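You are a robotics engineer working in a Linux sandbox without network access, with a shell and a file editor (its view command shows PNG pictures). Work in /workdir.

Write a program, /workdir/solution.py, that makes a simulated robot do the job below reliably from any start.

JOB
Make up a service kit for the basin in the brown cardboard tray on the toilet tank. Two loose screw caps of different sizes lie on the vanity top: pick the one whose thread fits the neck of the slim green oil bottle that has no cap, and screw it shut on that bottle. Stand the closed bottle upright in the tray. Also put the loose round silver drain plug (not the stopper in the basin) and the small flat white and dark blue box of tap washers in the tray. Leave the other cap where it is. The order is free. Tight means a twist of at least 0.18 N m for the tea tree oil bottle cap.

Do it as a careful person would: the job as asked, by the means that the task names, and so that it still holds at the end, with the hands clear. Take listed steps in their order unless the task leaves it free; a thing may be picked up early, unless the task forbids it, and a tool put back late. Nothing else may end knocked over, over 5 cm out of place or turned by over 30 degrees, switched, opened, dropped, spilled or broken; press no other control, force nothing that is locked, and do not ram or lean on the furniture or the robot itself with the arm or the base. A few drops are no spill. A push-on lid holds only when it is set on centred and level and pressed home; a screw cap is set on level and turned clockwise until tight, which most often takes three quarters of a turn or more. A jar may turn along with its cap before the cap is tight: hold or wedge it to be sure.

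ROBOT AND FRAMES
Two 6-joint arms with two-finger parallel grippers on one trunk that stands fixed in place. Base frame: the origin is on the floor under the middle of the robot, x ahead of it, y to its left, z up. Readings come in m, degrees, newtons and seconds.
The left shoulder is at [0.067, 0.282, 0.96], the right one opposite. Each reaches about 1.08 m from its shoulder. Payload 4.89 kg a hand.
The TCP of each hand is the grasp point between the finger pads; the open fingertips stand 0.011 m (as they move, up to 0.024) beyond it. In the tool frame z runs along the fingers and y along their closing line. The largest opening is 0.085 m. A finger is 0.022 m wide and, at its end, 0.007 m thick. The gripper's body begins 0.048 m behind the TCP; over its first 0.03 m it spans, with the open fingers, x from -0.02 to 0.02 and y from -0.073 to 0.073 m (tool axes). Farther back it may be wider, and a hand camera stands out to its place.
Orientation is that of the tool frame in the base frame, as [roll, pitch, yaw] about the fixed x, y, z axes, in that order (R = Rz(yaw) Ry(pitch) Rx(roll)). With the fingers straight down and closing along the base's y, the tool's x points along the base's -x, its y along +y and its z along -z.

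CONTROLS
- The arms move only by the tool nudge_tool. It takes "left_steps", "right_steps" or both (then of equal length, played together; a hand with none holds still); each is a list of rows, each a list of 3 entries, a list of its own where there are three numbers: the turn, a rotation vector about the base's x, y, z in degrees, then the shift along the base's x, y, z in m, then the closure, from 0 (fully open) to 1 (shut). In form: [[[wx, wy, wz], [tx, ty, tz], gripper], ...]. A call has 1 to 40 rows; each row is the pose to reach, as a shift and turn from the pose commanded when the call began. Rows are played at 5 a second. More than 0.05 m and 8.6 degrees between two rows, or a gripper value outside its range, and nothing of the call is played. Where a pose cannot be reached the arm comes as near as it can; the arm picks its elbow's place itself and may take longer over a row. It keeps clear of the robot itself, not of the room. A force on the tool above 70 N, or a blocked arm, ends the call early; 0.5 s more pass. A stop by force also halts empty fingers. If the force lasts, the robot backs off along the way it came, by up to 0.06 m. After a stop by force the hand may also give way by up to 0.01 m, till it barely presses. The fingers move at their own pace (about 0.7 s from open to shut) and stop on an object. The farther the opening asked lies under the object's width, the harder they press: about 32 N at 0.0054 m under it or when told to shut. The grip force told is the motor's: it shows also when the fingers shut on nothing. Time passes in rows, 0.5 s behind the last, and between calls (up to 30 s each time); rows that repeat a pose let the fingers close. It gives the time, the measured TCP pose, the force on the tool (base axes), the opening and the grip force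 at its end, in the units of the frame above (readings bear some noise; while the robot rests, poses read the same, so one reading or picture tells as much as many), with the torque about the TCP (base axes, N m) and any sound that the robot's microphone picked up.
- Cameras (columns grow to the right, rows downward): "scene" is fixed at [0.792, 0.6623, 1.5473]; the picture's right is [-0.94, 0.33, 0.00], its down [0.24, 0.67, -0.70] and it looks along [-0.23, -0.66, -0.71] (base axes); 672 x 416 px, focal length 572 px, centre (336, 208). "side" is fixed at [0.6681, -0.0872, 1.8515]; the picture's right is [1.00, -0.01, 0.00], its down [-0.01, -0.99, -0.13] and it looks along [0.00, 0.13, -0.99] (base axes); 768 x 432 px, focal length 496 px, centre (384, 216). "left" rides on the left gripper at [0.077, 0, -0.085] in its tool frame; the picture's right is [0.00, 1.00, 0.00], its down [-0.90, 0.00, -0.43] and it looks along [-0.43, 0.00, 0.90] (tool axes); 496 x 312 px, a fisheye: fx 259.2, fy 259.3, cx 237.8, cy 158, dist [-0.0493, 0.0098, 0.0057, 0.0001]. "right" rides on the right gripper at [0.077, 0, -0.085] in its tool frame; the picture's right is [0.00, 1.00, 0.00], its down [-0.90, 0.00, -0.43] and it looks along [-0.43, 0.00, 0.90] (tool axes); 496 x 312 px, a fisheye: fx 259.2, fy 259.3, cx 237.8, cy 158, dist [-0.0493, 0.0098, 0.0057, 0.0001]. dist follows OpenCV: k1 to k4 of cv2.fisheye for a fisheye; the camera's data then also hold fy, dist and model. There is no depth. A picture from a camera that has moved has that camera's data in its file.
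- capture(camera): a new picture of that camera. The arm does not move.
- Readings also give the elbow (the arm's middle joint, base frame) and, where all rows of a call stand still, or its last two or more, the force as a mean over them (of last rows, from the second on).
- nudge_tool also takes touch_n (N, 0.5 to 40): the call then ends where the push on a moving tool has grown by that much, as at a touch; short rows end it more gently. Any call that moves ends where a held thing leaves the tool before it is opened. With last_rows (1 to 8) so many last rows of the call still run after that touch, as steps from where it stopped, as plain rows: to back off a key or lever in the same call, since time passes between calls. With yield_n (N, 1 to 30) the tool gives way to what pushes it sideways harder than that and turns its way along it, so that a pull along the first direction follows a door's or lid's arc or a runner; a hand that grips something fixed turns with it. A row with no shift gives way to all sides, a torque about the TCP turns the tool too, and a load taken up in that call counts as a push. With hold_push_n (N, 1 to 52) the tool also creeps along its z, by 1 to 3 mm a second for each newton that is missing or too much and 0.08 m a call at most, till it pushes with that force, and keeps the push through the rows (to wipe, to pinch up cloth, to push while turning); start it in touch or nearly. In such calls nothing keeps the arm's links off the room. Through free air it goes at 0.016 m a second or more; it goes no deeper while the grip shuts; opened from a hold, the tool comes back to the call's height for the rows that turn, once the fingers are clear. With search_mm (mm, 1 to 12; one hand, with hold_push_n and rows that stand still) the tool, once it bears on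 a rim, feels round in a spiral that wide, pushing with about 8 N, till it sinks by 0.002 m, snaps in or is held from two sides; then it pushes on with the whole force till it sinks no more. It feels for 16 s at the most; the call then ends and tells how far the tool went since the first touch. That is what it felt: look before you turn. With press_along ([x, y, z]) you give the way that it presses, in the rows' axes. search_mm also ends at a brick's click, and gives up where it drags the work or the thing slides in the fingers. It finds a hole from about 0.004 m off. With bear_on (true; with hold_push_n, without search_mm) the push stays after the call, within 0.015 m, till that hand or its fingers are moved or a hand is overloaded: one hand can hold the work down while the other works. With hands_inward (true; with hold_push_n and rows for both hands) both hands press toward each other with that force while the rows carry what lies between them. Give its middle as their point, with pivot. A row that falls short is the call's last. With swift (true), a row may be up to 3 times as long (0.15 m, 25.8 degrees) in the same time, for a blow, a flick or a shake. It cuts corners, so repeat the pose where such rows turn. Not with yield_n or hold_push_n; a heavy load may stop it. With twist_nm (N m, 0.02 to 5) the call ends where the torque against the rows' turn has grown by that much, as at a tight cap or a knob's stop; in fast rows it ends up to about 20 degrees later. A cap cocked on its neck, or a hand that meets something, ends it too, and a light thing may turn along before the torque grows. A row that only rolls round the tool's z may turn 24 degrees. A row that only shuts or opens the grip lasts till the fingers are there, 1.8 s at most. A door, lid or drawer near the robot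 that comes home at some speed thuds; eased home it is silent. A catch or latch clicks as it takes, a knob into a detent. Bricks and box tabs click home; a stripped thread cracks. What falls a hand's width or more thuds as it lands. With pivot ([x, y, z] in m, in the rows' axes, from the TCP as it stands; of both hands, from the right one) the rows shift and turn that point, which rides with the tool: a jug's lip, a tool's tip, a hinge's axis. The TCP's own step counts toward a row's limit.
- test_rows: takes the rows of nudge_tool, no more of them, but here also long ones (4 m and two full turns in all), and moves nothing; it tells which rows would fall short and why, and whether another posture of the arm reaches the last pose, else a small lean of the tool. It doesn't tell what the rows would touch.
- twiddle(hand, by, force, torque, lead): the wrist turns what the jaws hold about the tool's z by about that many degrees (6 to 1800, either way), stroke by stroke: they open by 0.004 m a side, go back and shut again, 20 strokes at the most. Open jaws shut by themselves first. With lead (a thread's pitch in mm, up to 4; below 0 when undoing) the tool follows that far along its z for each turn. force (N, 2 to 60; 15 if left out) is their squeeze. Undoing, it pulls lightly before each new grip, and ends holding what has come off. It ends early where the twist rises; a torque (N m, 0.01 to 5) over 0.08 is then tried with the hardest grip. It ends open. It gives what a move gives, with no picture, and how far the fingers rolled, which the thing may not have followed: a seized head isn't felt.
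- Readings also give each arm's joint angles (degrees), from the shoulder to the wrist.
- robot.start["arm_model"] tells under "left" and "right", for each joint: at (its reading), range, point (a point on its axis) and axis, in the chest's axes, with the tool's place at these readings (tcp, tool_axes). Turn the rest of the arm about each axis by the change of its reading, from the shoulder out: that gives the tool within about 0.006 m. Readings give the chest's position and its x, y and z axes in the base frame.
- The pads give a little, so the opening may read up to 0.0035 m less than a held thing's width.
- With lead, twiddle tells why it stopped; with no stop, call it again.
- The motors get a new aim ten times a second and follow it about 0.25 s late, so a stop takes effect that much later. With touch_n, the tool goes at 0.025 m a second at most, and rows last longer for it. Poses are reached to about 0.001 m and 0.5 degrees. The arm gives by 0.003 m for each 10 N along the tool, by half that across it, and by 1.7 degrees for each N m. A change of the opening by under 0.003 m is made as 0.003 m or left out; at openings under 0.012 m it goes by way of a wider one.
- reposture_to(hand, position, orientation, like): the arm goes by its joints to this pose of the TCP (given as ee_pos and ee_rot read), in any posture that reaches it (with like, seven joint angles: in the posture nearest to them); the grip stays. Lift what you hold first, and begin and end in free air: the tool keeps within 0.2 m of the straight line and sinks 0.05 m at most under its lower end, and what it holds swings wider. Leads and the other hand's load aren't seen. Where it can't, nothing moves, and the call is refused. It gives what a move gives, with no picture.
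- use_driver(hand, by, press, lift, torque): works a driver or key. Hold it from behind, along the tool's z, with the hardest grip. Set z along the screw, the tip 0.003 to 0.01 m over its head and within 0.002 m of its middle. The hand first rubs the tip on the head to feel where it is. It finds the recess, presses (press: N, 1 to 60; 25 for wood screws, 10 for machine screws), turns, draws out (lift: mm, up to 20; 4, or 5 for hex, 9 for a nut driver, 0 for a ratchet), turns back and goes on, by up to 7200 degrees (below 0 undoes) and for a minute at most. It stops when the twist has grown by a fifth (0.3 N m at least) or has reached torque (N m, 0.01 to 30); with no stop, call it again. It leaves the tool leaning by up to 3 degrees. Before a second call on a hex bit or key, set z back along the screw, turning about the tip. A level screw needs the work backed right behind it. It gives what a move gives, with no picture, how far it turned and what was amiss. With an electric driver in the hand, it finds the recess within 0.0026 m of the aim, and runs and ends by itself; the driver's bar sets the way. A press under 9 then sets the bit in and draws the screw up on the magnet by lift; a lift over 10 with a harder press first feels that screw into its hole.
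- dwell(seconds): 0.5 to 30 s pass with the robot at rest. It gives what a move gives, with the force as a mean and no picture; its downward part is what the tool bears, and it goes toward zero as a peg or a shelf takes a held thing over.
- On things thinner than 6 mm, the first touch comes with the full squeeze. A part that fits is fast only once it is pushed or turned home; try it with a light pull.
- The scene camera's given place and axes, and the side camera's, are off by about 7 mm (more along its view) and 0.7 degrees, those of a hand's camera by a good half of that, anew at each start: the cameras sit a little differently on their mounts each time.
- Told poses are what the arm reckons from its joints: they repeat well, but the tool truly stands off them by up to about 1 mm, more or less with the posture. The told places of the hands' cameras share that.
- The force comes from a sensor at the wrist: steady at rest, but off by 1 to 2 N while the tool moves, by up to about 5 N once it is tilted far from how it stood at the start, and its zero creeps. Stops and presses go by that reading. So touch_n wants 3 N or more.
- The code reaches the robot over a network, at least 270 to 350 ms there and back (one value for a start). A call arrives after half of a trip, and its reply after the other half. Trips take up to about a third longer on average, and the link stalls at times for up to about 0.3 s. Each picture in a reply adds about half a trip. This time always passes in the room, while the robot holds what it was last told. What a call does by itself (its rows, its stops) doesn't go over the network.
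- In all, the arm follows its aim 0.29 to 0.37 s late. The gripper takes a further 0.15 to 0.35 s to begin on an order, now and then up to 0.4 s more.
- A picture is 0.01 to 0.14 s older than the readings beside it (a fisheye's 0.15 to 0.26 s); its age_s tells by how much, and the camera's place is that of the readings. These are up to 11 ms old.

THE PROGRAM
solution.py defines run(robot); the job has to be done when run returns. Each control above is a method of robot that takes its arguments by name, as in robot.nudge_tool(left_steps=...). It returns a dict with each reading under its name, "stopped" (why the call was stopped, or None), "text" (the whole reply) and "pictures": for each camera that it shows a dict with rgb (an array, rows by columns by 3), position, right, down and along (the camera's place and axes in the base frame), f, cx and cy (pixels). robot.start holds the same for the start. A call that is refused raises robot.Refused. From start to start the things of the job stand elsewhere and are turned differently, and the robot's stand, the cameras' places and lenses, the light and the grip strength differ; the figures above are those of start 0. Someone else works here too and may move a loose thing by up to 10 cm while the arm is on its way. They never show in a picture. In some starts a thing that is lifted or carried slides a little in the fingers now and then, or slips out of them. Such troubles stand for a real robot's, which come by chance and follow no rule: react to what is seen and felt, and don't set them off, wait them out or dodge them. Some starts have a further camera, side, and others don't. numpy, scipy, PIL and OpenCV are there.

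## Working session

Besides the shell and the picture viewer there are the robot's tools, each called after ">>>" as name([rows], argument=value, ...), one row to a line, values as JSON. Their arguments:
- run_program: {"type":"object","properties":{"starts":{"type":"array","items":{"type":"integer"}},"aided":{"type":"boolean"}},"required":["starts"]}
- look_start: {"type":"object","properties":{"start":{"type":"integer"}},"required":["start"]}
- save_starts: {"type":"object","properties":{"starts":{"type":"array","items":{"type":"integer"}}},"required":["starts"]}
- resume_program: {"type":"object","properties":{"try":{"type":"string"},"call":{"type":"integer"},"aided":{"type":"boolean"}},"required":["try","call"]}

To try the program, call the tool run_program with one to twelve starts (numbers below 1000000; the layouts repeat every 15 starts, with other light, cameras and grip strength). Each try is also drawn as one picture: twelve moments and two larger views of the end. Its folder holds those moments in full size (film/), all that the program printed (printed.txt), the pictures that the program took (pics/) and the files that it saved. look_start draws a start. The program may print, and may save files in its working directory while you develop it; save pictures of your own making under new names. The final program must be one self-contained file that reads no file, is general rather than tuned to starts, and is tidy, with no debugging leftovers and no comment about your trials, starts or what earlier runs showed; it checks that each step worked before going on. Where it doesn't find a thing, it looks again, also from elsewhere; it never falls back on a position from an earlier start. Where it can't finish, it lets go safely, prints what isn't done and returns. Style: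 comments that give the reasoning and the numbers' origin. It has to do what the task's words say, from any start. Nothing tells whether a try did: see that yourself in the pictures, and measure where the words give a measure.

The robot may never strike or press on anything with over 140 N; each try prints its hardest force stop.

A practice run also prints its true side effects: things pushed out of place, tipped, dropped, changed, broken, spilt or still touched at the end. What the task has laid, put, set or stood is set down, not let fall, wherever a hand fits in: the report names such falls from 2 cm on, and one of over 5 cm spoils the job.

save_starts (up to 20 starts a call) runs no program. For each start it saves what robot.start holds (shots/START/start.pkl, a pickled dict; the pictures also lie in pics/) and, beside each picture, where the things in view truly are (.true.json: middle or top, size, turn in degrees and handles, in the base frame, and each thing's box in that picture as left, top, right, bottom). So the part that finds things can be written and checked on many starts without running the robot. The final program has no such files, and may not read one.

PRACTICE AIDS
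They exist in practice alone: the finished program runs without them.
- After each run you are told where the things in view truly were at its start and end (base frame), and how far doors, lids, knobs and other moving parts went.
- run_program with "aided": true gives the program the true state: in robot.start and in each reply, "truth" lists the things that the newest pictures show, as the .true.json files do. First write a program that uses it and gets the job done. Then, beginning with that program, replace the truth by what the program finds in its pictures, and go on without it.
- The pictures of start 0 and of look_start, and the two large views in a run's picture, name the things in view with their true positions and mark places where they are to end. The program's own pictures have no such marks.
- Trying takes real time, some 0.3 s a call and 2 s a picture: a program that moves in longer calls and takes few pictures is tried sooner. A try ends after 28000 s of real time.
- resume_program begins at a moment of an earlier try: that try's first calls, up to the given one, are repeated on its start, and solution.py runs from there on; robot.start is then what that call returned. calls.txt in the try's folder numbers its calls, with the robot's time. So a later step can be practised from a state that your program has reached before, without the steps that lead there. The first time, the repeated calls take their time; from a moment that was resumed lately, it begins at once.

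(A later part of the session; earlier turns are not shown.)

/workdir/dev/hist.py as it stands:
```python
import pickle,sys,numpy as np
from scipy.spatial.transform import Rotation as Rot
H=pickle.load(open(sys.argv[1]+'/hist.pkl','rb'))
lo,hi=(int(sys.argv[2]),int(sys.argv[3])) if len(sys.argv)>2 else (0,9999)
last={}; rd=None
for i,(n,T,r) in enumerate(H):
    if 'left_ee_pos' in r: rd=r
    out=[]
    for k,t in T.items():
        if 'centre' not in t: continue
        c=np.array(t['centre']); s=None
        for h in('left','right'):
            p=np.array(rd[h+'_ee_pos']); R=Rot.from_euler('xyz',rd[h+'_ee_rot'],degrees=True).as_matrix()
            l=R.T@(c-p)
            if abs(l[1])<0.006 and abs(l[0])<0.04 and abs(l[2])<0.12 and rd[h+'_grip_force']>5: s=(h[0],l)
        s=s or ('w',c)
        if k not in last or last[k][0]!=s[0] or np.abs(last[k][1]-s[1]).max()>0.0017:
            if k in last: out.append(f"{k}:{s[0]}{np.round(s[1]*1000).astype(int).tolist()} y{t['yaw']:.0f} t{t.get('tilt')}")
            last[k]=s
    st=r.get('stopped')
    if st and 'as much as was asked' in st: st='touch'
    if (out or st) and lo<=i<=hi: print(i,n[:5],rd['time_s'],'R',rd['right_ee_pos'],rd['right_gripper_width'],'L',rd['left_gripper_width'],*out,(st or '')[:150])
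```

```bash
cd /workdir && cat src/d_job.py
```

```text
# ------------------------------------------------------------------------------------------------
# The job
# ------------------------------------------------------------------------------------------------

STANDOFF = 0.045            # brings the fingertips, or a lifted thing, above whatever lies about
TRIES = 7
REST = {'left': np.array([0.50, 0.47, 1.05]), 'right': np.array([0.52, -0.20, 1.05])}
STAND = (0.18, 0.12)        # on the vanity: both hands reach it, and it is far from the edges
# Along the tray the plug, the bottle and the box lie 0.03 apart, with the bottle nearer the robot for reach.
SLOTS = {'plug': (0.0, -0.088), 'closed bottle': (-0.02, -0.008), 'box': (0.0, 0.078)}
TIGHT = 0.26                # N m: 0.18 is asked, the reading is noisy by 0.02, and the hold slips near 0.4


class Job:
    """What is known of the room, and the steps of the job."""

    def __init__(self, robot):
        readings = dict(robot.start)
        self.robot = robot
        self.left, self.right = Hand(robot, readings, 'left'), Hand(robot, readings, 'right')
        self.vanity = self.basket = self.tray = None
        self.things = {}                # by name, the things that rest where they were last seen
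        self.loose = ['bottle', 'box', 'plug', 'wide cap', 'cap']       # all that is to be looked for
        self.delivered = set()          # set down in the tray by hand

    # ---- The room ----

    def obstacles(self, hand, but=None):
        """The furniture by its measured offsets, the other hand, and the loose things."""
        blocks = [
            Block(self.basket, (-0.011, 0.2), (-0.125, 0.10), 0.90),        # its side leans out over its foot
            Block(self.basket, (0.000, 0.2), (-0.115, 0.10), 1.04),         # the bottles in it
            Block(self.vanity, (0.365, 0.6), (0.23, 0.8), 0.96),            # soap and tap
            Block(self.vanity, (0.585, 1.0), (-1.0, 1.0), 2.0),             # wall
            Block(self.vanity, (0.078, 0.532), (0.172, 0.72), TOP + 0.004, 0.227),      # basin
            OtherHand(self.left if hand is self.right else self.right)]
        if self.tray:
            blocks += [Block(self.tray, TRAY_HALF[0] * np.array([-1, 1]), TRAY_HALF[1] * np.array([-1, 1]), TRAY_RIM,
                             hollow=True),
                       Block(self.tray, (-0.08, 0.1), (-0.4, -0.195), 0.85)]            # jug
        return blocks + [Block.of(thing) for name, thing in self.things.items() if name != but]

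    def on_vanity(self, thing):
        """On the flat of the top, which leaves out the stopper in the basin."""
        x, y, _ = self.vanity.local(thing.at)
        return 0 < x < BASKET_FOOT and y > 0 and np.hypot((x - 0.305) / 0.21, (y - 0.445) / 0.26) > 1

    def in_tray(self, thing):
        return (np.abs(self.tray.local(thing.at)[:2]) < TRAY_HALF).all()

    def vanity_places(self, near):
        """Places on the vanity, at least 0.05 from its edges, nearest first."""
        places = [self.vanity.world((x, y, 0)) for x in np.arange(0.06, 0.35, 0.02) for y in np.arange(0.06, 0.23, 0.02)]
        return sorted(places, key=lambda place: np.linalg.norm(place - near))

    def tray_places(self, name):
        """The thing's own slot, and then the rest of the tray, in case that is taken."""
        grid = [(x, y) for x in (-0.03, -0.015, 0.0, 0.015) for y in np.arange(-0.11, 0.111, 0.02)]
        return [self.tray.world((*xy, 0))
                for xy in sorted([SLOTS[name], *grid], key=lambda xy: np.hypot(*np.subtract(xy, SLOTS[name])))]

    # ---- Getting about ----

    def route(self, hand, tcp, tool):
        """The lowest way there that keeps clear of everything, or None; only its ends may be tight."""
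        points = hand_points(hand.width)
        if hand.grasp:
            points = np.concatenate([points, hand.grasp.to_tool(outline(hand.grasp.name))])
        obstacles = self.obstacles(hand) + [Block(self.vanity, (0, 0.6), (0, 1.0), TOP)]
        ends = [(hand.tcp, hand.tool), (tcp, tool)]
        room_at_ends = clearances(points, ends, obstacles)
        if room_at_ends[1] < 0.002 or not hand.may_reach(tcp, tool):
            return None
        # Between the vanity and the tray the way leads round the basket's front corner.
        corners = [[(0.31, 0.02), (0.35, -0.11)], [(0.25, 0.0), (0.30, -0.16)]]
        detours = [[]] + [corner[::1 if tcp[1] < hand.tcp[1] else -1] for corner in corners]
        for wanted, rise, detour, drop in itertools.product((0.02, 0.008), (0, 0.04, 0.08, 0.14, 0.2), detours, (0, 1)):
            height = max(hand.tcp[2], tcp[2]) + rise
            level = [hand.tcp, *(self.vanity.world((*xy, 0)) for xy in detour)] + [tcp] * drop
            poses = hand.glide([(x, y, height) for x, y, _ in level] + [tcp], tool)
            places = np.array([place for place, _ in poses])
            needed = np.min([room + 0.2 * np.linalg.norm(places - place, axis=1)
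                             for room, (place, _) in zip(room_at_ends, ends)], 0)
            if (all(hand.may_reach(*pose) for pose in poses[2:])
                    and (clearances(points, poses, obstacles) > np.minimum(needed, wanted) - 0.002).all()):
                return poses
        return None

    def travel(self, hand, tcp, tool):
        poses = self.route(hand, tcp, tool)
        if not poses:
            raise Setback(f'the {hand.side} hand has no free way')
        hand.follow(poses)

    def rest(self, hand):
        if np.linalg.norm(hand.tcp - REST[hand.side]) > 0.01:
            self.travel(hand, REST[hand.side], DOWN)

    def room_for(self, hand, grasp, thing, obstacles):
        """The clearance of the open hand on its way to or from the thing, and of the thing if it is being put."""
        tcp, tool = grasp.on(thing)
        points = hand_points(JAWS[thing.name][0])
        if not hand.may_reach(tcp, tool) or (points @ tool[2]).min() + tcp[2] < thing.at[2] - 0.002:
            return -1.0
        room = clearances(points, [(tcp - back * tool[:, 2], tool) for back in (0, STANDOFF / 2, STANDOFF)], obstacles)
        if hand.grasp:
            # What is put down has to leave room for the fingers of later picks, too.
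            room = np.r_[room, clearances(grasp.to_tool(outline(thing.name)), [(tcp, tool)], obstacles) / 2]
        return room.min()

    def roomy(self, hand, options, obstacles):
        """The (grasp, thing) options that have room: first those with plenty, in the given order, then the tighter."""
        tight = []
        for option in options:
            room = self.room_for(hand, *option, obstacles)
            if room > 0.010:
                yield option
            elif room > 0.002:
                tight.append((room, option))
        enough = max((room for room, _ in tight), default=0) - 0.0015
        yield from (option for _, option in sorted(tight, key=lambda entry: -min(entry[0], enough)))

    def approach(self, hand, options, obstacles):
        """Go to just before the first option that has room and is in reach, and return it."""
        for grasp, thing in itertools.islice(self.roomy(hand, options, obstacles), 25):
            tcp, tool = grasp.on(thing)
            # A held bottle may slide down by some 0.04 while it is turned upright.
            above = STANDOFF + 0.025 * (thing.name == 'bottle')
            poses = self.route(hand, tcp + above * Z if hand.grasp else tcp - STANDOFF * tool[:, 2], tool)
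            if poses and hand.can_follow(poses + [(tcp, tool)]):
                hand.follow(poses)
                return grasp, thing
        raise Setback(f'there is no room for the {hand.side} hand')

    # ---- Finding ----

    def calibrate(self, hand):
        """Find the camera's true place, with the white basin or top behind the fingers."""
        for x, y, yaw in [(0.47, 0.25, 25), (0.47, 0.15, 45), (0.47, 0.30, 0), (0.45, 0.10, 20)]:
            if hand.mount is None:
                hand.opening = 0.04
                hand.move(np.array([x, y, 1.05]), hand_turn(yaw), 0.03)
                hand.mount = mount_error(hand.look())
        if hand.mount is None:
            raise Setback(f'the {hand.side} camera does not see its fingers')
        hand.set_jaws(FULL_OPENING)

    def get_bearings(self):
        """Find the vanity, the basket and the tray. At the hands' resting height the way is free of all three."""
        for hand, other in [(self.left, self.right), (self.right, self.left)]:
            if hand.mount is None:
                other.move(REST[other.side], DOWN, 0.03)
                self.calibrate(hand)
        for x, y in [(0.47, 0.15), (0.42, 0.08), (0.50, 0.22)]:
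            if not self.vanity:
                self.right.move(np.array([x, y, 1.05]), DOWN, 0.03)
                self.vanity = spot(self.right.look(), ['vanity'], np.array([x - 0.08, y - 0.05, TOP]), 0.14)
        if not self.vanity:
            raise Setback('the vanity is not to be seen')
        self.basket = Thing('basket', self.vanity.world((BASKET_FOOT, 0.075, 0)), self.vanity.yaw)
        for x, y in [(0.34, -0.30), (0.30, -0.22), (0.30, -0.38)]:
            if not self.tray:
                self.travel(self.right, self.vanity.world((x, y, 0.20)), DOWN)
                self.tray = spot(self.right.look(), ['tray'], self.vanity.world((x + 0.12, y, TRAY_FLOOR - TOP)), 0.12)
        if not self.tray:
            raise Setback('the tray is not to be seen')

    def sight(self, view, name, around, radius, others=()):
        """Look for a thing round a point of the vanity or the tray, but not where one of the others is."""
        supported = self.on_vanity if around[2] > TRAY_RIM else self.in_tray
        known = self.things.get(name)
        thing = spot(view, [kind for kind in PATTERNS if Thing(kind, Z).name == name], around, radius,
                     lambda thing: supported(thing) and all(Block.of(other).distance(thing.at) > 0 for other in others),
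                     known if known and known.at[2] == around[2] else None)
        if thing and known and thing.kind == known.kind == 'lying cap' and abs(wrap(thing.yaw - known.yaw)) > 90:
            thing = thing.moved(0, 0, 180)          # its two ends look alike
        return thing

    def take_stock(self, view, around, radius):
        """Note all the things that the view shows round a point, and return their names."""
        seen = {}
        for name in self.loose:
            if name in self.delivered and around[2] > TRAY_RIM:
                continue
            thing = self.sight(view, name, around, radius, list(seen.values()))
            if thing:
                known = self.things.get(name)
                # From afar a cap looks the same whichever way up: what was seen close by still holds.
                unmoved = name == 'cap' and known and np.linalg.norm(known.at - thing.at) < 0.006
                seen[name] = known if unmoved else thing
        self.things.update(seen)
        return set(seen)

    def tray_views(self):
        return [(self.tray.world((x, y, z)), hand_turn(yaw), self.tray.at, 0.15)
                for x, y, z, yaw in [(-0.115, 0, 0.25, 0), (-0.10, -0.06, 0.23, 25), (-0.10, 0.05, 0.23, -25)]]

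    def find(self, hand, name):
        """Look from one place after another till the thing is seen; it may have been moved or dropped."""
        views = [(self.vanity.world((x, y, z)), hand_turn(yaw), self.vanity.world((*middle, 0)), 0.22)
                 for x, y, z, yaw, middle in [(0.12, 0.06, 0.24, 10, (0.21, 0.15)), (0.24, 0.06, 0.20, 0, (0.22, 0.15)),
                                              (0.08, 0.12, 0.19, 50, (0.15, 0.15)), (0.06, 0.24, 0.24, 60, (0.12, 0.36))]]
        if hand is self.right:
            first = 0 if name in self.delivered else 2
            views[first:first] = self.tray_views()
        self.rest(self.left if hand is self.right else self.right)
        hand.opening = FULL_OPENING
        for tcp, tool, around, radius in views:
            poses = self.route(hand, tcp, tool)
            if poses:
                hand.follow(poses)
                if name in self.take_stock(hand.look(), around, radius):
                    return self.things[name]
        raise Setback(f'the {name} is not to be seen')

    # ---- Picking and putting ----

    def take(self, hand, name, ways):
        """Close the fingers on a thing. `ways` gives the grasps for the place where it is."""
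        opening, width, grip = JAWS[name]
        hand.set_jaws(opening)
        for _ in range(6):
            aimed = self.things[name]
            grasp, _ = self.approach(hand, [(way, aimed) for way in ways(aimed)], self.obstacles(hand, name))
            # The thing may have been moved meanwhile, so go on only when a close look agrees with the aim.
            view = hand.look()
            thing = self.sight(view, name, aimed.at, 0.12, [self.things[n] for n in self.things if n != name])
            if not thing:
                del self.things[name]
                raise Setback(f'the {name} is not where it was')
            self.things[name] = thing
            basket, quality, visible = refine(view, self.basket)
            if name == 'box' and quality > 0.6 and visible > 0.6:
                self.basket = basket
            if len(PATTERNS[thing.kind].yaws) == 1:
                thing = replace(thing, yaw=aimed.yaw)
            if (thing.kind == aimed.kind and np.linalg.norm(thing.at - aimed.at) < 0.005
                    and abs(wrap(thing.yaw - aimed.yaw)) < 4
                    and self.room_for(hand, grasp, thing, self.obstacles(hand, name)) > 0.001):
                break
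        else:
            raise Setback(f'the {name} does not keep still')

        tcp, tool = grasp.on(thing)
        hand.move(tcp - 0.8 * STANDOFF * tool[:, 2], tool)
        trouble = 'the fingers met something' if hand.feel(tcp, 5) and np.linalg.norm(hand.tcp - tcp) > 0.003 else None
        if not trouble:
            still, quality, _ = refine(hand.look(), thing)
            if quality < 0.3 or np.linalg.norm(still.at - thing.at) > 0.004:
                trouble = 'it has moved'
        if not trouble:
            hand.set_jaws(grip)
            if abs(hand.width - self.width_of(grasp)) > 0.003:
                trouble = 'the grip has the wrong width'
        if trouble:
            self.release(hand, name)
            raise Setback(f'the {name} was not taken: {trouble}')
        hand.grasp = grasp

    @staticmethod
    def width_of(grasp):
        by_its_body = grasp.name.endswith('bottle') and (-grasp.foot @ grasp.axes)[2] < 0.13
        return JAWS['bottle' if by_its_body else grasp.name][1]

    def release(self, hand, name):
        hand.grasp = None
        hand.set_jaws(JAWS[name][0])
        hand.move(hand.tcp - STANDOFF * hand.tool[:, 2])

    def lift(self, hand):
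        del self.things[hand.grasp.name]
        self.delivered.discard(hand.grasp.name)
        hand.move(hand.tcp + STANDOFF * Z, step=0.01)

    def pick(self, hand, name, pitches):
        self.take(hand, name, lambda thing: grasps(thing, hand.facing(thing.at), pitches))
        self.lift(hand)

    def put(self, hand, goals, keep_free=()):
        """Set the held thing down by touch at the first of the goals that has room, and see that it is there."""
        name = hand.grasp.name
        _, goal = self.approach(hand, ((hand.grasp, goal) for goal in goals), self.obstacles(hand) + list(keep_free))
        into_tray = goal.at[2] < TRAY_RIM
        view = hand.look()
        if into_tray:
            tray = spot(view, ['tray'], self.tray.at, 0.10, expected=self.tray)
            if tray and np.linalg.norm(tray.at - self.tray.at) > 0.008:
                self.tray = tray
                raise Setback('the tray has been moved')
        if name.endswith('bottle'):
            # It topples from 9 degrees on, so see how it hangs: it may have slid or swung in the fingers.
            down = -hand.grasp.axes[:, 2]
            slides = (0, 0.008) if self.width_of(hand.grasp) < 0.025 else (0, 0.012, 0.024, 0.036, 0.048)
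            guesses = [np.array([s * down[0], s * down[2], tilt]) for s in slides for tilt in (0, 8, -8)]
            seen, quality = grasp_seen(view, hand.grasp, guesses, [0.004, 0.004, 3])
            if quality > 0.35:
                hand.grasp = seen
            tcp, tool = hand.grasp.on(goal)
            hand.move(np.r_[tcp[:2], max(hand.tcp[2], tcp[2] + 0.02)], tool)
        tcp, _ = hand.grasp.on(goal)
        hand.feel(tcp - 0.05 * Z, 4)
        if hand.tcp[2] > tcp[2] + 0.003:
            # It has met the support early, by one edge: a firmer push lays it flat before the fingers open.
            hand.feel(tcp - 0.003 * Z, 10)
        self.things[name] = goal
        if into_tray:
            self.delivered.add(name)
        self.release(hand, name)
        thing = self.sight(hand.look(), name, goal.at, 0.06, [self.things[n] for n in self.things if n != name])
        if not thing:
            raise Setback(f'the {name} is not where it was put')
        self.things[name] = thing
        if thing.upright != goal.upright:
            raise Setback(f'the {name} has toppled')

    def let_go(self):
        """Put down whatever the hands hold, on the vanity, and bring them to rest."""
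        for hand in (self.right, self.left):
            for _ in range(3):
                try:
                    if hand.grasp and hand.grasp.name in self.things:
                        self.release(hand, hand.grasp.name)
                    elif hand.grasp:
                        yaw = lean_and_yaw(hand.tool)[1]
                        self.put(hand, (hand.grasp.thing_at(hand.grasp.kind, place, yaw + more)
                                        for place in self.vanity_places(hand.tcp) for more in (0, 45, -45, 90, -90)))
                    if self.vanity:
                        self.rest(hand)
                    break
                except (Setback, self.robot.Refused) as why:
                    print(f'While letting go: {why}.')

    def persist(self, step, *args):
        """Do a step; after a setback free both hands and begin it again. True once it has worked."""
        for _ in range(TRIES):
            try:
                step(*args)
                return True
            except (Setback, self.robot.Refused) as why:
                print(f'Setback: {why}.')
                self.let_go()
        return False

    # ---- The bottle and its cap ----

    def hold_bottle(self):
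        """Stand the bottle on the vanity, where it leaves the cap free, and hold it from the side."""
        hand = self.left
        bottle = self.find(hand, 'bottle')
        keep_free = self.keep_free('cap')
        if not (bottle.upright and self.right.may_reach(bottle.at + 0.2 * Z, DOWN) and any(
                self.roomy(hand, [(way, bottle) for way in side_grasps(bottle)], self.obstacles(hand, 'bottle') + keep_free))):
            self.take(hand, 'bottle', lambda thing: side_grasps(thing) if thing.upright
                      else grasps(thing, 0, (90 - HOLD_PITCH, 25, 45)))
            self.lift(hand)
            self.put(hand, (hand.grasp.thing_at('bottle', place, yaw) for yaw in (*HOLD_YAWS[:3], 20, -20, -115)
                            for place in self.vanity_places(self.vanity.world((*STAND, 0)))[:50]), keep_free)
        # A new grip on the bottle as it stands freely leaves it truly upright, with its neck at a known height.
        self.take(hand, 'bottle', side_grasps)

    def turn_cap(self, kind=None):
        """Bring the cap a quarter turn nearer to standing on its open end, and to where both hands have room."""
        hand = self.right
        self.pick(hand, 'cap', (35, -35))
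        grasp = hand.grasp
        top_in_hand = grasp.axes[2, 2] < 0
        kind = kind or ('lying cap' if grasp.kind == 'upturned cap' else 'cap' if top_in_hand else 'upturned cap')
        if grasp.kind != 'lying cap':
            # It is round: count its turn so that it will lie with the hand above it.
            grasp = replace(grasp, axes=grasp.axes @ turn(Z, bearing(grasp.axes[2])))
        if kind != grasp.kind:
            # The hand turns by 75 degrees only, which keeps its camera off the top; the cap tips the rest.
            up_now, up_then = (grasp.axes @ Thing(k, Z).frame()[1][2] for k in (grasp.kind, kind))
            swing = turn(unit(np.cross(up_then, up_now)), 15)
            middle = grasp.to_tool(CAP_HEIGHT / 2 * Z)
            grasp = replace(grasp, foot=middle + swing @ (grasp.foot - middle), axes=swing @ grasp.axes)
        hand.grasp = replace(grasp, kind=kind)
        yaw = lean_and_yaw(hand.tool)[1]
        self.put(hand, (hand.grasp.thing_at(kind, place, yaw + more)
                        for place in self.vanity_places(self.vanity.world((0.08, 0.06, 0)))
                        for more in (0, 45, -45, 90, -90, 135, -135, 180)), self.keep_free('bottle'))

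    def keep_free(self, name):
        """The room round a thing that a hand will need for taking it."""
        return [Block.round(self.things[name], 0.065, 1.1)] if name in self.things else []

    def seat_cap(self):
        """Set the held cap over the neck, till it rests on the thread."""
        hand, left = self.right, self.left
        bottle = self.things['bottle']
        tool = hand_turn(hand.facing(bottle.at) + 150)          # leaves the wrist's range for screwing
        for _ in range(3):
            # From a little aside the camera sees both the cap and, against the white top, the neck.
            over = bottle.at + (BOTTLE_LENGTH + hand.grasp.foot[2] + 0.02) * Z
            self.travel(hand, over + 0.045 * tool[:, 1], tool)
            view = hand.look()
            seen, quality = grasp_seen(view, hand.grasp, [0 * Z], [0.0002, 0.003, 0.1])
            if quality < 0.4 or abs(hand.width - JAWS['cap'][1]) > 0.0013 or not 0.024 < seen.foot[2] < 0.037:
                raise Setback('the cap has slid in the fingers')
            view.hide_fingers(left.tcp, left.tool, left.width)
            measured, quality, _ = refine(view, bottle)
            if quality > 0.35 and np.linalg.norm(measured.at - bottle.at) < 0.006:
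                bottle = measured
            on_rim = bottle.at + BOTTLE_LENGTH * Z - tool @ seen.foot
            for height in (0.012, 0.007):                       # the second, short move ends more exactly
                hand.move(on_rim + height * Z, tool)
            hand.feel(on_rim - (CAP_SEAT + 0.005) * Z, 4)
            touched = hand.tcp[2]
            hand.play([(0 * Z, 0 * Z)] * 2, hold_push_n=8, search_mm=6)
            if hand.tcp[2] < max(touched, on_rim[2]) - CAP_SEAT + 0.004:
                return
            hand.move(np.r_[hand.tcp[:2], over[2]])
        raise Setback('the cap does not go onto the neck')

    def twist(self, zero=0.0):
        """The torque with which the cap resists being screwed down, as the mean of three readings."""
        torques = []
        for _ in range(3):
            self.right.readings.update(self.robot.dwell(seconds=0.5))
            torques.append(self.right.reading('wrist_torque')[2])
        return np.mean(torques) - zero

    def screw_cap(self):
        """Turn the seated cap clockwise under a light push until it is tight."""
        hand = self.right
        zero, turned = self.twist(), 0.0
        while True:
            yaw = hand.wrist_angles(hand.tcp, hand.tool)[1]
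            stroke = yaw - hand.facing(hand.tcp) + 140
            resists = hand.roll(-stroke, 7.5, hold_push_n=5, twist_nm=0.15)
            done = yaw - hand.wrist_angles(hand.tcp, hand.tool)[1]
            turned += done
            if resists or turned > 800:
                break
            hand.set_jaws(0.032)
            hand.roll(done, 20)
            hand.set_jaws(0.0)
        # A cap that resists well short of three quarters of a turn is cocked.
        if resists and turned > 150:
            for _ in range(10):
                if self.twist(zero) > TIGHT:
                    return
                hand.roll(-3, 3)
        hand.roll(done, 7.5)
        hand.move(hand.tcp + 0.03 * Z, step=0.005)
        raise Setback('the cap did not come tight')

    def close_bottle(self):
        self.hold_bottle()
        self.pick(self.right, 'cap', [0])
        self.seat_cap()
        self.screw_cap()
        bottle = replace(self.things.pop('bottle'), kind='closed bottle')
        self.things['closed bottle'] = bottle = replace(bottle, at=np.r_[self.right.tcp[:2], TOP])
        self.loose = ['closed bottle', 'box', 'plug', 'wide cap']
        self.right.grasp = Grasp.of(bottle, self.right.tcp, self.right.tool)

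    def deliver(self, name):
        """Bring a thing to its place in the tray, unless it is seen to be there."""
        hand = self.right
        if self.left.grasp:
            self.release(self.left, 'bottle')
        if hand.grasp:
            self.lift(hand)
        else:
            thing = self.find(hand, name)
            if name in self.delivered and thing.upright and self.in_tray(thing):
                return
            self.pick(hand, name, (0, 18, -18, 28, -28) if thing.upright else (45, 30, 10))
        if name == 'box':
            goals = (Thing(name, place, self.tray.yaw + yaw) for place in self.tray_places(name) for yaw in (0, 180, 90, -90))
        else:
            goals = (hand.grasp.thing_at(name, place, yaw) for place in self.tray_places(name)
                     for yaw in (0, 30, -30, 90, -90, 150, -150))
        self.put(hand, goals)


def run(robot):
    job = Job(robot)
    if not job.persist(job.get_bearings):
        print('Not done: nothing was moved, since the vanity or the tray could not be made out.')
        return
    kit = [name for name in ('plug', 'box') if job.persist(job.deliver, name)]
    closed = job.persist(job.close_bottle)
    if closed and job.persist(job.deliver, 'closed bottle'):
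        kit.append('closed bottle')
    # One more look at each, since a later set-down may have disturbed it.
    kit = [name for name in kit if job.persist(job.deliver, name)]
    job.let_go()
    if not closed:
        print('Not done: the cap is not tight on the bottle.')
    for name in SLOTS:
        print(f'The {name} is in the tray.' if name in kit else f'Not done: the {name} is not in the tray.')
```

```bash
cd /workdir && cat dev/exp1.py; cat dev/tail.py; cat build.sh; cat dev/o.sh; ls dev runs
```

```text
def experiment(robot):
    job = Job(robot); hand = job.right
    job.get_bearings()
    # height of the basin rim, by touch
    job.find(hand, 'cap')
    hand.set_jaws(0.0)
    for xy in [(0.28, 0.165), (0.28, 0.19), (0.28, 0.12)]:
        try: job.travel(hand, job.vanity.world((*xy, 0.065)), hand_turn(35, -22))
        except Setback as e: print(e); continue
        hand.feel(job.vanity.world((*xy, 0.015)), 4); print('rim', xy, hand.tcp[2] - TOP); hand.look()
        hand.move(job.vanity.world((*xy, 0.065)))
    hand.set_jaws(0.04)
    job.find(hand, 'cap')
    def views():
        c = job.things['cap'].at
        for back, dz, yaw in [(0, 0.073, 45), (0.05, 0.073, 45), (0, 0.073, -30)]:
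            t = hand_turn(yaw)
            try:
                job.travel(hand, c + dz * Z - back * t[:, 0], t); hand.look()
            except Setback as e: print(e)
    views()
    for kind in ('lying cap', None):
        if not kind: job.things['cap'] = job.things['cap'].moved(0, 0, 180)
        try:
            job.turn_cap(kind)
        except Setback as e:
            print(e)
        print(job.things.get('cap'))
        views()


# ---- development logger ----
import pickle, sys, time, traceback, io
NAMES = {'tea tree oil bottle': 'bot', 'tea tree oil bottle cap': 'cap', 'plug': 'plug', 'tap washer box': 'box', 'bulb tray': 'tray', 'mouthwash bottle cap': 'wcap'}
class Spy:
    def __init__(s, r):
        s._r = r; s.start = r.start; s.Refused = r.Refused; s.hist = []; s.log = []; s.T = {}; s.rd = dict(r.start); s.n = 0; s.out = open('out.txt', 'w')
        s.upd(r.start, 'start', {}, '')
    def upd(s, x, n, k, tag):
        cur = {NAMES[t['name']]: t for t in x.get('truth', []) if t['name'] in NAMES}; s.T.update(cur)
        lite = {a: v for a, v in x.items() if a not in ('pictures', 'truth')}
        s.hist.append((n, cur, lite, tag)); s.rd.update(lite); s.rd.pop('pictures', None)
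        if n == 'capture':
            c = k['camera']; s.log.append((tag, c, x['pictures'][c], x.get('truth'), dict(s.rd)))
            s.say(f'pic#{len(s.log)-1} {c} {tag}')
        elif n == 'test_rows':
            if 'every row' not in x['text']: s.say('test ' + x['text'][:160])
        elif n == 'nudge_tool':
            h = 'left' if 'left_steps' in k else 'right'; rows = k[h + '_steps']
            s.say(f"{h[0]} {tag} n{len(rows)} {[a for a in k if 'steps' not in a] or ''} p{x[h+'_ee_pos']} r{x[h+'_ee_rot']} w{x[h+'_gripper_width']} F{x[h+'_wrist_force']} Tz{x[h+'_wrist_torque'][2]} j{x[h+'_joint angles'][-1]} {(x['stopped'] or '')[:90]}")
    def say(s, t): s.out.write(f"[{s.n}] {s.rd.get('time_s')} {t}\n"); s.out.flush()
    def __getattr__(s, n):
        def f(**k):
            st = [fr.name for fr in traceback.extract_stack()[:-1]]
            tag = '/'.join(a for a in st[st.index('_run') + 1 if '_run' in st else 0:] if a not in ('persist', 'play', 'follow', 'look', 'run', 'w', '<listcomp>', '<module>', '_run_module_as_main', '_run_code', 'move', 'close_bottle', 'get_bearings', 'pick', 'deliver'))[-30:]
            s.n += 1; x = getattr(s._r, n)(**k); s.upd(x, n, k, tag); return x
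        return f
_run = run
def run(robot):
    spy = Spy(robot); g = globals(); real_print = print
    def p(*a): real_print(f'[{spy.n}]', *a); spy.say('PRINT ' + ' '.join(map(str, a)))
    g['print'] = p
    spot0, seen0, refine0, twist0 = spot, grasp_seen, refine, Job.twist
    key = {'bottle': 'bot', 'closed bottle': 'bot', 'wide cap': 'wcap'}
    def err(t):
        tr = spy.T.get(key.get(t.name, t.name))
        return '' if not tr else f" err{np.round(1000*(t.at-tr.get('centre', tr.get('top')))[:2],1).tolist()}"
    def spot1(view, kinds, *a, **k):
        t = spot0(view, kinds, *a, **k)
        spy.say(f'   spot {kinds[0]}: ' + ('None' if t is None else f'{t.kind} {np.round(t.at,4).tolist()} {t.yaw:.0f} q{np.round(refine0(view,t)[1:],2).tolist()}' + err(t))); return t
    def refine1(view, thing, *a):
        r = refine0(view, thing, *a)
        if sys._getframe(1).f_code.co_name not in ('<genexpr>', 'spot'): spy.say(f'   refine {thing.kind} d{np.round(1000*(r[0].at-thing.at)[:2],1).tolist()} yaw{r[0].yaw:.1f} q{np.round(r[1:],2).tolist()}' + err(r[0]))
        return r
    def seen1(view, grasp, *a):
        r = seen0(view, grasp, *a); n = r[0]; tr = spy.T.get(key.get(n.name, n.name)); h = SIZES[n.name][2] if n.name != 'closed bottle' else BOTTLE_LENGTH
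        e = '' if not tr else f" true mid{np.round(1000*(tr['centre']-view.tcp)@view.tool,1).tolist()} tilt{tr.get('tilt')}"
        spy.say(f"   held {n.name} q{r[1]:.2f} mid{np.round(1000*n.to_tool(h/2*Z),1).tolist()} was{np.round(1000*grasp.to_tool(h/2*Z),1).tolist()} swing{rotation_between(grasp.axes,n.axes)[1]:.1f}" + e); return r
    def twist1(self, *a):
        r = twist0(self, *a); spy.say(f'   twist {r:.3f}'); return r
    g.update(spot=spot1, grasp_seen=seen1, refine=refine1); Job.twist = twist1
    t0 = time.process_time()
    try:
        g.get('experiment', _run)(spy)
    except Exception:
        spy.say(traceback.format_exc()); raise
    finally:
        spy.say(f'cpu {time.process_time()-t0:.0f}')
        pickle.dump(spy.log, open('log.pkl', 'wb')); pickle.dump([h[:3] for h in spy.hist], open('hist.pkl', 'wb'))
#!/bin/bash
# build.sh [extra files]: concatenates the sources into solution.py
cd /workdir; cat src/a_head.py src/b_see.py src/c_move.py src/d_job.py "$@" > solution.py; python -m py_compile solution.py && wc -l solution.py
#!/bin/bash
# o.sh run from to [pattern]: compact view of a run's log
awk -v a=$2 -v b=$3 '{n=substr($1,2)+0; if(n>=a&&n<=b) print}' /workdir/runs/$1/out.txt | grep -E "${4:-.}" | sed -E 's/^(\[[0-9]+\]) [0-9.]+ +/\1 /; s/[a-z_]*_code\///; s/[a-z_]*_main\///; s/stopped in row ([0-9]+) \([a-z ]+\): /STOP\1 /; s/the force on the tool changed.*/touch/; s/; the comm.*//; s/, /,/g; s/close_bottle\///' | cut -c1-${W:-170}
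dev:
aided1.py
base.py
core.py
data.py
exp1.py
hist.py
kin.py
m_left.png
m_right.png
m_scene.png
m_side.png
mont.py
mounts.pkl
mounts2.pkl
multi.py
o.sh
ov.py
showlog.py
t_cal.py
t_cal2.py
t_fing.py
t_hand.py
t_mount.py
t_plan.py
t_plug.py
t_room.py
t_see.py
t_shape.py
t_show.py
t_stand.py
tail.py
truth.py
v.png

runs:
002_start0
003_start0
004_start0
005_start0
006_start0
006_start10
006_start2
006_start3
007_start1
007_start11
007_start13
007_start2
007_start4
007_start5
007_start7
007_start8
008_start7
009_start7
010_start7
011_start7
012_start7
013_start0
014_start0
015_start0
```

>>> resume_program(try="013_start0", call=105, aided=true)

```text
start 0: the program ran to its end; ended at 332 s after 65 calls; force stops 0; side effects: tea tree oil bottle/cap tipped; picture: runs/016_start0/film.png
truly, at the start (base frame, m): tea tree oil bottle middle [0.508, 0.18, 0.794], turned -90.0 degrees; plug middle [0.647, 0.173, 0.793], turned 110.0 degrees; bulb tray top [0.875, -0.2, 0.723], turned -90.0 degrees; tap washer box middle [0.765, 0.18, 0.792], turned -90.0 degrees; mouthwash bottle cap middle [0.46, 0.24, 0.79], turned -90.0 degrees; tea tree oil bottle cap middle [0.48, 0.15, 0.79], turned -90.0 degrees; nail remover bottle cap middle [0.856, 0.181, 0.906], turned -90.0 degrees; serum bottle cap middle [0.887, 0.178, 0.947], turned -90.0 degrees; face wash tube middle [0.863, 0.242, 0.869], turned -98.0 degrees; body mist can cap middle [0.926, 0.255, 1.011], turned -110.0 degrees; body mist can button middle [0.926, 0.255, 1.011], slid to -0.0 (shut 0.0, open 0.003); body mist can cap middle [0.928, 0.212, 1.006], turned -110.0 degrees; body mist can button middle [0.928, 0.212, 1.009], slid to -0.0 (shut 0.0, open 0.003); nail remover bottle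 middle [0.856, 0.181, 0.847], turned -90.0 degrees; soap dispenser pump middle [0.919, 0.358, 0.925], slid to -0.0 (shut 0.0, open 0.014); argan oil bottle cap middle [0.866, 0.092, 0.941], turned -90.0 degrees
truly, at the end (base frame, m): tea tree oil bottle middle [0.561, 0.219, 0.852], turned -173.0 degrees; plug middle [0.88, -0.286, 0.737], turned 72.0 degrees; bulb tray top [0.875, -0.2, 0.723], turned -90.0 degrees; tap washer box middle [0.876, -0.12, 0.736], turned -89.0 degrees; tea tree oil bottle cap middle [0.48, 0.158, 0.79], turned 71.0 degrees; mouthwash bottle cap middle [0.46, 0.24, 0.79], turned -90.0 degrees; nail remover bottle middle [0.856, 0.181, 0.847], turned -90.0 degrees; nail remover bottle cap middle [0.856, 0.181, 0.906], turned -90.0 degrees; face wash tube middle [0.863, 0.242, 0.869], turned -98.0 degrees; argan oil bottle middle [0.866, 0.092, 0.872], turned -90.0 degrees; eye wash bottle cap middle [0.605, 0.836, 0.961], turned -90.0 degrees; lotion bottle cap middle [0.543, 0.854, 0.965], turned 125.0 degrees; argan oil bottle cap middle [0.866, 0.092, 0.941], turned -90.0 degrees; serum bottle middle [0.887, 0.178, 0.87], turned -90.0 degrees; toothbrush middle [0.465, 0.837, 0.874], turned -166.0 degrees; serum bottle cap middle [0.887, 0.178, 0.947], turned -90.0 degrees
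truly, parts that move: body mist can button slides from 0 (shut) to 3 (open) mm: -0 at the start, -0 to -0 on the way, -0 at the end; soap dispenser pump slides from 0 (shut) to 14 (open) mm: -0 at the start, -0 to -0 on the way, -0 at the end; right tip-out tray turns from 0 (shut) to 42 (open) degrees: -0 at the start, -0 to -0 on the way, -0 at the end; basin cold tap turns from 0 (shut) to 80 (open) degrees: 0 at the start, 0 to 0 on the way, 0 at the end; basin stopper slides from 0 (shut) to 10 (open) mm: 0 at the start, 0 to 0 on the way, 0 at the end; flush lever turns from 0 (shut) to 35 (open) degrees: -0 at the start, -0 to -0 on the way, -0 at the end; face wash tube flip lid turns from 0 (shut) to 150 (open) degrees: -0 at the start, -0 to -0 on the way, -0 at the end
[15] the right hand has no free way
[15] the right hand has no free way
[17] rim (0.28, 0.12) 0.025799999999999934
[24] the right hand has no free way
[24] the right hand has no free way
[40] Thing(kind='lying cap', at=array([0.46274604, 0.15965241, 0.78      ]), yaw=np.float64(147.06141944719673))
[42] the right hand has no free way
[60] the cap is not where it was put
[60] Thing(kind='cap', at=array([0.48288803, 0.15908249, 0.78      ]), yaw=np.float64(12.237323741798974))
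[63] the right hand has no free way
```

```bash
cd /workdir && W=200 dev/o.sh 016_start0 0 70; python dev/hist.py runs/016_start0 | tail -30
```

```text
[1] r experiment n1  p[0.5201,-0.2002,1.0503] r[179.8,-0.2,-179.9] w0.0851 F[0.1,0.2,-0.3] Tz0.0 j10.1 
[2] l experiment/calibrate n8  p[0.4701,0.2499,1.0503] r[-179.8,0.0,-154.9] w0.0403 F[-0.8,0.4,-0.6] Tz0.01 j29.9 
[3] pic#0 left experiment/calibrate
[4] l experiment/calibrate/set_jaws n1  p[0.4701,0.25,1.0505] r[-179.9,0.0,-154.9] w0.0851 F[-0.9,0.5,-0.2] Tz0.02 j30.0 
[5] l experiment n8  p[0.5003,0.47,1.0496] r[179.9,-0.2,-179.9] w0.0851 F[-0.6,-0.7,-0.3] Tz0.01 j-23.9 
[6] r experiment/calibrate n16  p[0.4692,0.25,1.049] r[180.0,0.0,-155.2] w0.0403 F[0.1,-0.2,-0.3] Tz0.0 j23.9 
[7] pic#1 right experiment/calibrate
[8] r experiment/calibrate/set_jaws n1  p[0.4694,0.25,1.0492] r[180.0,0.0,-155.2] w0.0851 F[0.5,0.2,-0.7] Tz0.0 j23.9 
[9] r experiment n4  p[0.4705,0.1496,1.0503] r[-179.9,0.3,179.9] w0.0851 F[-0.1,0.8,-0.4] Tz-0.01 j43.4 
[10] pic#2 right experiment
[10] spot vanity: vanity [0.4038,0.0979,0.78] 1 q[0.94,1.0]
[11] r experiment/travel n18  p[0.7477,-0.1972,0.9803] r[179.9,0.0,-179.9] w0.0851 F[0.1,0.5,-0.2] Tz-0.01 j7.2 
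[12] pic#3 right experiment
[12] spot tray: tray [0.8771,-0.1978,0.723] 1 q[0.78,0.8] err[2.1,2.2]
[13] r experiment/find n19  p[0.5226,0.1599,1.0203] r[-179.6,-0.2,-170.2] w0.0851 F[0.3,-0.2,-0.7] Tz0.0 j31.3 
[14] pic#4 right experiment/find
[14] spot lying bottle: bottle [0.5599,0.2187,0.78] -2 q[0.66,1.0] err[-1.1,-0.3]
[14] spot box: None
[14] spot plug: None
[14] spot wide cap: wide cap [0.458,0.2391,0.78] -0 q[0.96,1.0] err[-2.0,-0.9]
[14] spot cap: cap [0.5035,0.1591,0.78] 0 q[1.0,1.0] err[0.5,0.1]
[15] r experiment/set_jaws n1  p[0.5228,0.1602,1.0202] r[-179.7,-0.2,-170.2] w0.0 F[0.4,0.2,0.0] Tz-0.01 j31.3 
[15] PRINT the right hand has no free way
[15] PRINT the right hand has no free way
[16] r experiment/travel n14  p[0.6821,0.2224,0.8443] r[179.9,21.9,-144.6] w0.0 F[-0.5,0.7,-0.7] Tz-0.05 j1.9 
[17] r experiment/feel n10 ['touch_n'] p[0.6822,0.222,0.8058] r[179.9,21.8,-144.6] w0.0 F[-1.1,0.8,-0.2] Tz-0.06 j1.9 STOP10 touch
[17] PRINT rim (0.28,0.12) 0.025799999999999934
[18] pic#5 right experiment
[19] r experiment n3  p[0.6822,0.222,0.8451] r[179.9,21.8,-144.6] w0.0 F[-1.0,0.7,-1.6] Tz-0.08 j1.9 
[20] r experiment/set_jaws n1  p[0.6822,0.222,0.8451] r[179.9,21.8,-144.6] w0.04 F[-0.5,0.9,-1.5] Tz-0.07 j1.9 
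[21] r experiment/find n14  p[0.5226,0.1595,1.0199] r[180.0,0.2,-170.2] w0.0851 F[0.8,0.4,-0.4] Tz-0.01 j31.2 
[22] pic#6 right experiment/find
[22] spot lying bottle: bottle [0.5601,0.2186,0.78] 2 q[0.65,1.0] err[-0.9,-0.4]
[22] spot box: None
[22] spot plug: None
[22] spot wide cap: wide cap [0.4586,0.2391,0.78] -0 q[0.87,1.0] err[-1.4,-0.9]
[22] spot cap: cap [0.5034,0.1588,0.78] 0 q[1.0,1.0] err[0.4,-0.2]
[23] r experiment/views/travel n7  p[0.5033,0.1592,0.8529] r[179.8,-0.1,-134.9] w0.0851 F[0.5,0.5,-0.7] Tz0.0 j-3.2 
[24] pic#7 right experiment/views
[24] PRINT the right hand has no free way
[24] PRINT the right hand has no free way
[25] r eriment/turn_cap/take/set_jaws n1  p[0.5034,0.1592,0.8533] r[179.8,0.0,-135.0] w0.0403 F[0.4,0.1,-0.1] Tz0.0 j-3.1 
[27] r eriment/turn_cap/take/approach n17  p[0.5357,0.1383,0.847] r[-179.9,-35.2,147.3] w0.0403 F[0.4,0.0,-0.2] Tz0.02 j56.7 
[28] pic#8 right experiment/turn_cap/take
[28] spot cap: cap [0.5037,0.1586,0.78] 0 q[0.72,1.0] err[0.7,-0.4]
[28] refine basket d[0.0,0.0] yaw0.8 q[0.0,0.0]
[29] r experiment/turn_cap/take n1  p[0.5322,0.1404,0.8391] r[-180.0,-34.6,146.9] w0.0403 F[0.9,-0.3,-0.1] Tz0.01 j57.7 
[30] r experiment/turn_cap/take/feel n8 ['touch_n'] p[0.5135,0.1524,0.8095] r[180.0,-34.6,147.0] w0.0403 F[0.8,0.0,-0.2] Tz0.03 j59.3 
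[31] pic#9 right experiment/turn_cap/take
[31] refine cap d[0.1,0.1] yaw0.4 q[0.95,1.0] err[0.8,-0.3]
[32] r eriment/turn_cap/take/set_jaws n1  p[0.5136,0.1522,0.8096] r[179.9,-34.6,147.0] w0.0208 F[0.9,0.1,-0.2] Tz0.04 j59.3 
[33] r experiment/turn_cap/lift n5  p[0.5133,0.1521,0.8548] r[180.0,-34.6,146.9] w0.0208 F[0.7,0.3,-1.2] Tz0.03 j59.3 
[35] r periment/turn_cap/put/approach n11  p[0.4497,0.1673,0.8526] r[-179.8,40.2,146.8] w0.0208 F[0.9,0.7,-0.9] Tz-0.11 j92.0 
[36] pic#10 right experiment/turn_cap/put
[37] r experiment/turn_cap/put/feel n20 ['touch_n'] p[0.4499,0.1677,0.809] r[-179.8,40.0,146.8] w0.0208 F[0.3,1.1,-0.3] Tz-0.12 j91.9 STOP11 touch
[38] r /turn_cap/put/release/set_jaws n1  p[0.4499,0.1677,0.8094] r[-179.8,40.0,146.8] w0.0397 F[0.0,1.1,-0.4] Tz-0.11 j91.9 
[39] r xperiment/turn_cap/put/release n4  p[0.4258,0.1831,0.8437] r[-179.8,40.0,146.8] w0.04 F[0.3,0.8,-1.1] Tz-0.08 j94.9 
[40] pic#11 right experiment/turn_cap/put
[40] spot cap: lying cap [0.4627,0.1597,0.78] 147 q[1.0,1.0] err[0.7,-1.3]
[40] PRINT Thing(kind='lying cap',at=array([0.46274604,0.15965241,0.78      ]),yaw=np.float64(147.06141944719673))
[41] r experiment/views/travel n17  p[0.463,0.1598,0.8532] r[179.8,-0.1,-135.0] w0.04 F[0.6,0.0,-0.8] Tz0.0 j-0.8 
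[42] pic#12 right experiment/views
[42] PRINT the right hand has no free way
[43] r experiment/views/travel n11  p[0.4628,0.1599,0.8532] r[180.0,-0.1,150.0] w0.04 F[0.4,0.5,-0.4] Tz-0.01 j74.2 
[44] pic#13 right experiment/views
[46] r eriment/turn_cap/take/approach n24  p[0.4876,0.1434,0.8461] r[162.0,20.3,-76.0] w0.04 F[0.2,0.3,-0.2] Tz0.03 j-76.3 
[47] r eriment/turn_cap/take/approach n7  p[0.4951,0.1385,0.845] r[179.7,35.2,-33.0] w0.04 F[0.8,0.2,-0.3] Tz0.04 j-121.4 
[48] pic#14 right experiment/turn_cap/take
[48] spot cap: lying cap [0.4617,0.1614,0.78] -33 q[0.88,1.0] err[-0.3,0.4]
[48] refine basket d[0.0,0.0] yaw0.8 q[0.0,0.0]
[49] r experiment/turn_cap/take n1  p[0.489,0.1432,0.8373] r[-180.0,35.0,-32.9] w0.04 F[0.6,0.2,-0.8] Tz0.01 j-120.6 
[50] r experiment/turn_cap/take/feel n8 ['touch_n'] p[0.4726,0.1549,0.8084] r[-179.8,34.8,-32.8] w0.0397 F[0.9,-0.2,0.3] Tz0.02 j-118.9 
[51] pic#15 right experiment/turn_cap/take
[51] refine lying cap d[-0.1,-0.5] yaw-31.2 q[0.97,1.0] err[-0.4,-0.1]
[52] r eriment/turn_cap/take/set_jaws n1  p[0.4727,0.1548,0.8085] r[-179.7,34.8,-32.7] w0.0208 F[1.1,-0.1,-0.5] Tz0.04 j-118.9 
[53] r experiment/turn_cap/lift n5  p[0.4727,0.1547,0.8531] r[-179.8,34.8,-32.7] w0.0208 F[0.6,0.1,-0.6] Tz0.02 j-118.9 
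[55] r periment/turn_cap/put/approach n17  p[0.4692,0.1564,0.8526] r[-179.7,-39.8,11.9] w0.0182 F[-1.2,1.6,-1.6] Tz-0.2 j-147.4 
[56] pic#16 right experiment/turn_cap/put
[57] r experiment/turn_cap/put/feel n20 ['touch_n'] p[0.4693,0.1559,0.8092] r[-179.6,-39.8,11.8] w0.0182 F[-0.8,1.3,-0.4] Tz-0.13 j-147.4 STOP11 touch
[58] r /turn_cap/put/release/set_jaws n1  p[0.4692,0.1559,0.8092] r[-179.7,-39.8,11.8] w0.0403 F[-1.4,1.6,-1.0] Tz-0.17 j-147.4 
[59] r xperiment/turn_cap/put/release n4  p[0.4414,0.1493,0.8437] r[-179.6,-39.8,11.8] w0.0403 F[-1.1,1.7,-1.2] Tz-0.21 j-145.7 
[60] pic#17 right experiment/turn_cap/put
[60] spot cap: None
[60] PRINT the cap is not where it was put
[60] PRINT Thing(kind='cap',at=array([0.48288803,0.15908249,0.78      ]),yaw=np.float64(12.237323741798974))
[61] r experiment/views/travel n24  p[0.4769,0.1584,0.853] r[-176.6,2.9,-118.5] w0.0403 F[0.2,0.5,-0.6] Tz-0.02 j-17.3 
[62] r experiment/views/travel n3  p[0.483,0.1588,0.8533] r[179.8,-0.1,-135.2] w0.0403 F[0.2,0.0,-0.3] Tz-0.02 j-1.7 
[63] pic#18 right experiment/views
[63] PRINT the right hand has no free way
[64] r experiment/views/travel n11  p[0.483,0.1592,0.8525] r[180.0,0.0,150.2] w0.0403 F[0.0,0.2,-0.3] Tz0.0 j72.9 
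[65] pic#19 right experiment/views
[65] cpu 5
17 nudge 241.8 R [0.6822, 0.222, 0.8058] 0.0 L 0.0851 touch
32 nudge 267.4 R [0.5136, 0.1522, 0.8096] 0.0208 L 0.0851 cap:r[-1, 0, 23] y62 t0 
37 nudge 277.3 R [0.4499, 0.1677, 0.809] 0.0208 L 0.0851 touch
38 nudge 278.9 R [0.4499, 0.1677, 0.8094] 0.0397 L 0.0851 cap:w[462, 161, 790] y58 t90 
52 nudge 305.5 R [0.4727, 0.1548, 0.8085] 0.0208 L 0.0851 cap:r[0, 0, 23] y57 t90 
57 nudge 316.0 R [0.4693, 0.1559, 0.8092] 0.0182 L 0.0851 touch
58 nudge 317.7 R [0.4692, 0.1559, 0.8092] 0.0403 L 0.0851 cap:w[480, 158, 790] y71 t180 
```

```bash
cd /workdir/dev && cat showlog.py ov.py && python showlog.py ../runs/016_start0/log.pkl 5,7,12,14,17,18,19,9,15 1 3
```

```text
import pickle,sys,cv2,numpy as np
from mont import mont
L=pickle.load(open(sys.argv[1],'rb'))
sel=sys.argv[2].split(',') ; sc=float(sys.argv[3]); cols=int(sys.argv[4])
ims=[]
for k,(tag,c,p,t,r) in enumerate(L):
    if tag in sel or str(k) in sel:
        i=cv2.resize(p['rgb'][:,:,::-1],None,fx=sc,fy=sc,interpolation=cv2.INTER_CUBIC); cv2.putText(i,f'{k} {tag}',(5,25),0,0.8,(0,0,255),2); ims.append(i)
cv2.imwrite('/workdir/dev/v.png',mont(ims,cols))
import sys,time; sys.path.insert(0,'/workdir/dev')
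from data import *
from mont import mont
exec(''.join(open('/workdir/src/'+f).read() for f in('a_head.py','b_see.py','c_move.py','d_job.py')))
def mounts(L):
    M={}
    for e in L:
        if M.get(e['cam']) is None and abs(e["w"]-0.042)<0.005: M[e['cam']]=mount_error(View(e['pic'],e['p'],e['R'],e['w'],np.zeros(3)))
    return M
_c={}
def get(run,n):
    if run not in _c: L=load('/workdir/runs/'+run); _c[run]=(L,mounts(L))
    L,M=_c[run]; e=L[n]; return e,View(e['pic'],e['p'],e['R'],e['w'],M.get(e['cam'],np.zeros(3)))
def image(e,sc): return cv2.resize(np.clip(255*(e['pic']['rgb'][...,::-1]/255.)**0.65,0,255).astype(np.uint8),None,fx=sc,fy=sc,interpolation=cv2.INTER_CUBIC)
def over(im,v,pat,P,col,sc):
    for a,b in pat.edges(P,v.silhouette):
        for p in v.pixels(np.linspace(P[a],P[b],max(2,int(np.linalg.norm(P[a]-P[b])/0.002)))): cv2.circle(im,tuple(np.round((p+.5)*sc-.5).astype(int).tolist()),1,col,-1)
def crop(im,v,P,sc,w,h):
    c=v.pixels(P); c=(c.min(0)+c.max(0))/2; x=int(np.clip(c[0]-w/2,0,496-w)); y=int(np.clip(c[1]-h/2,0,312-h)); return im[y*sc:(y+h)*sc,x*sc:(x+w)*sc]
```

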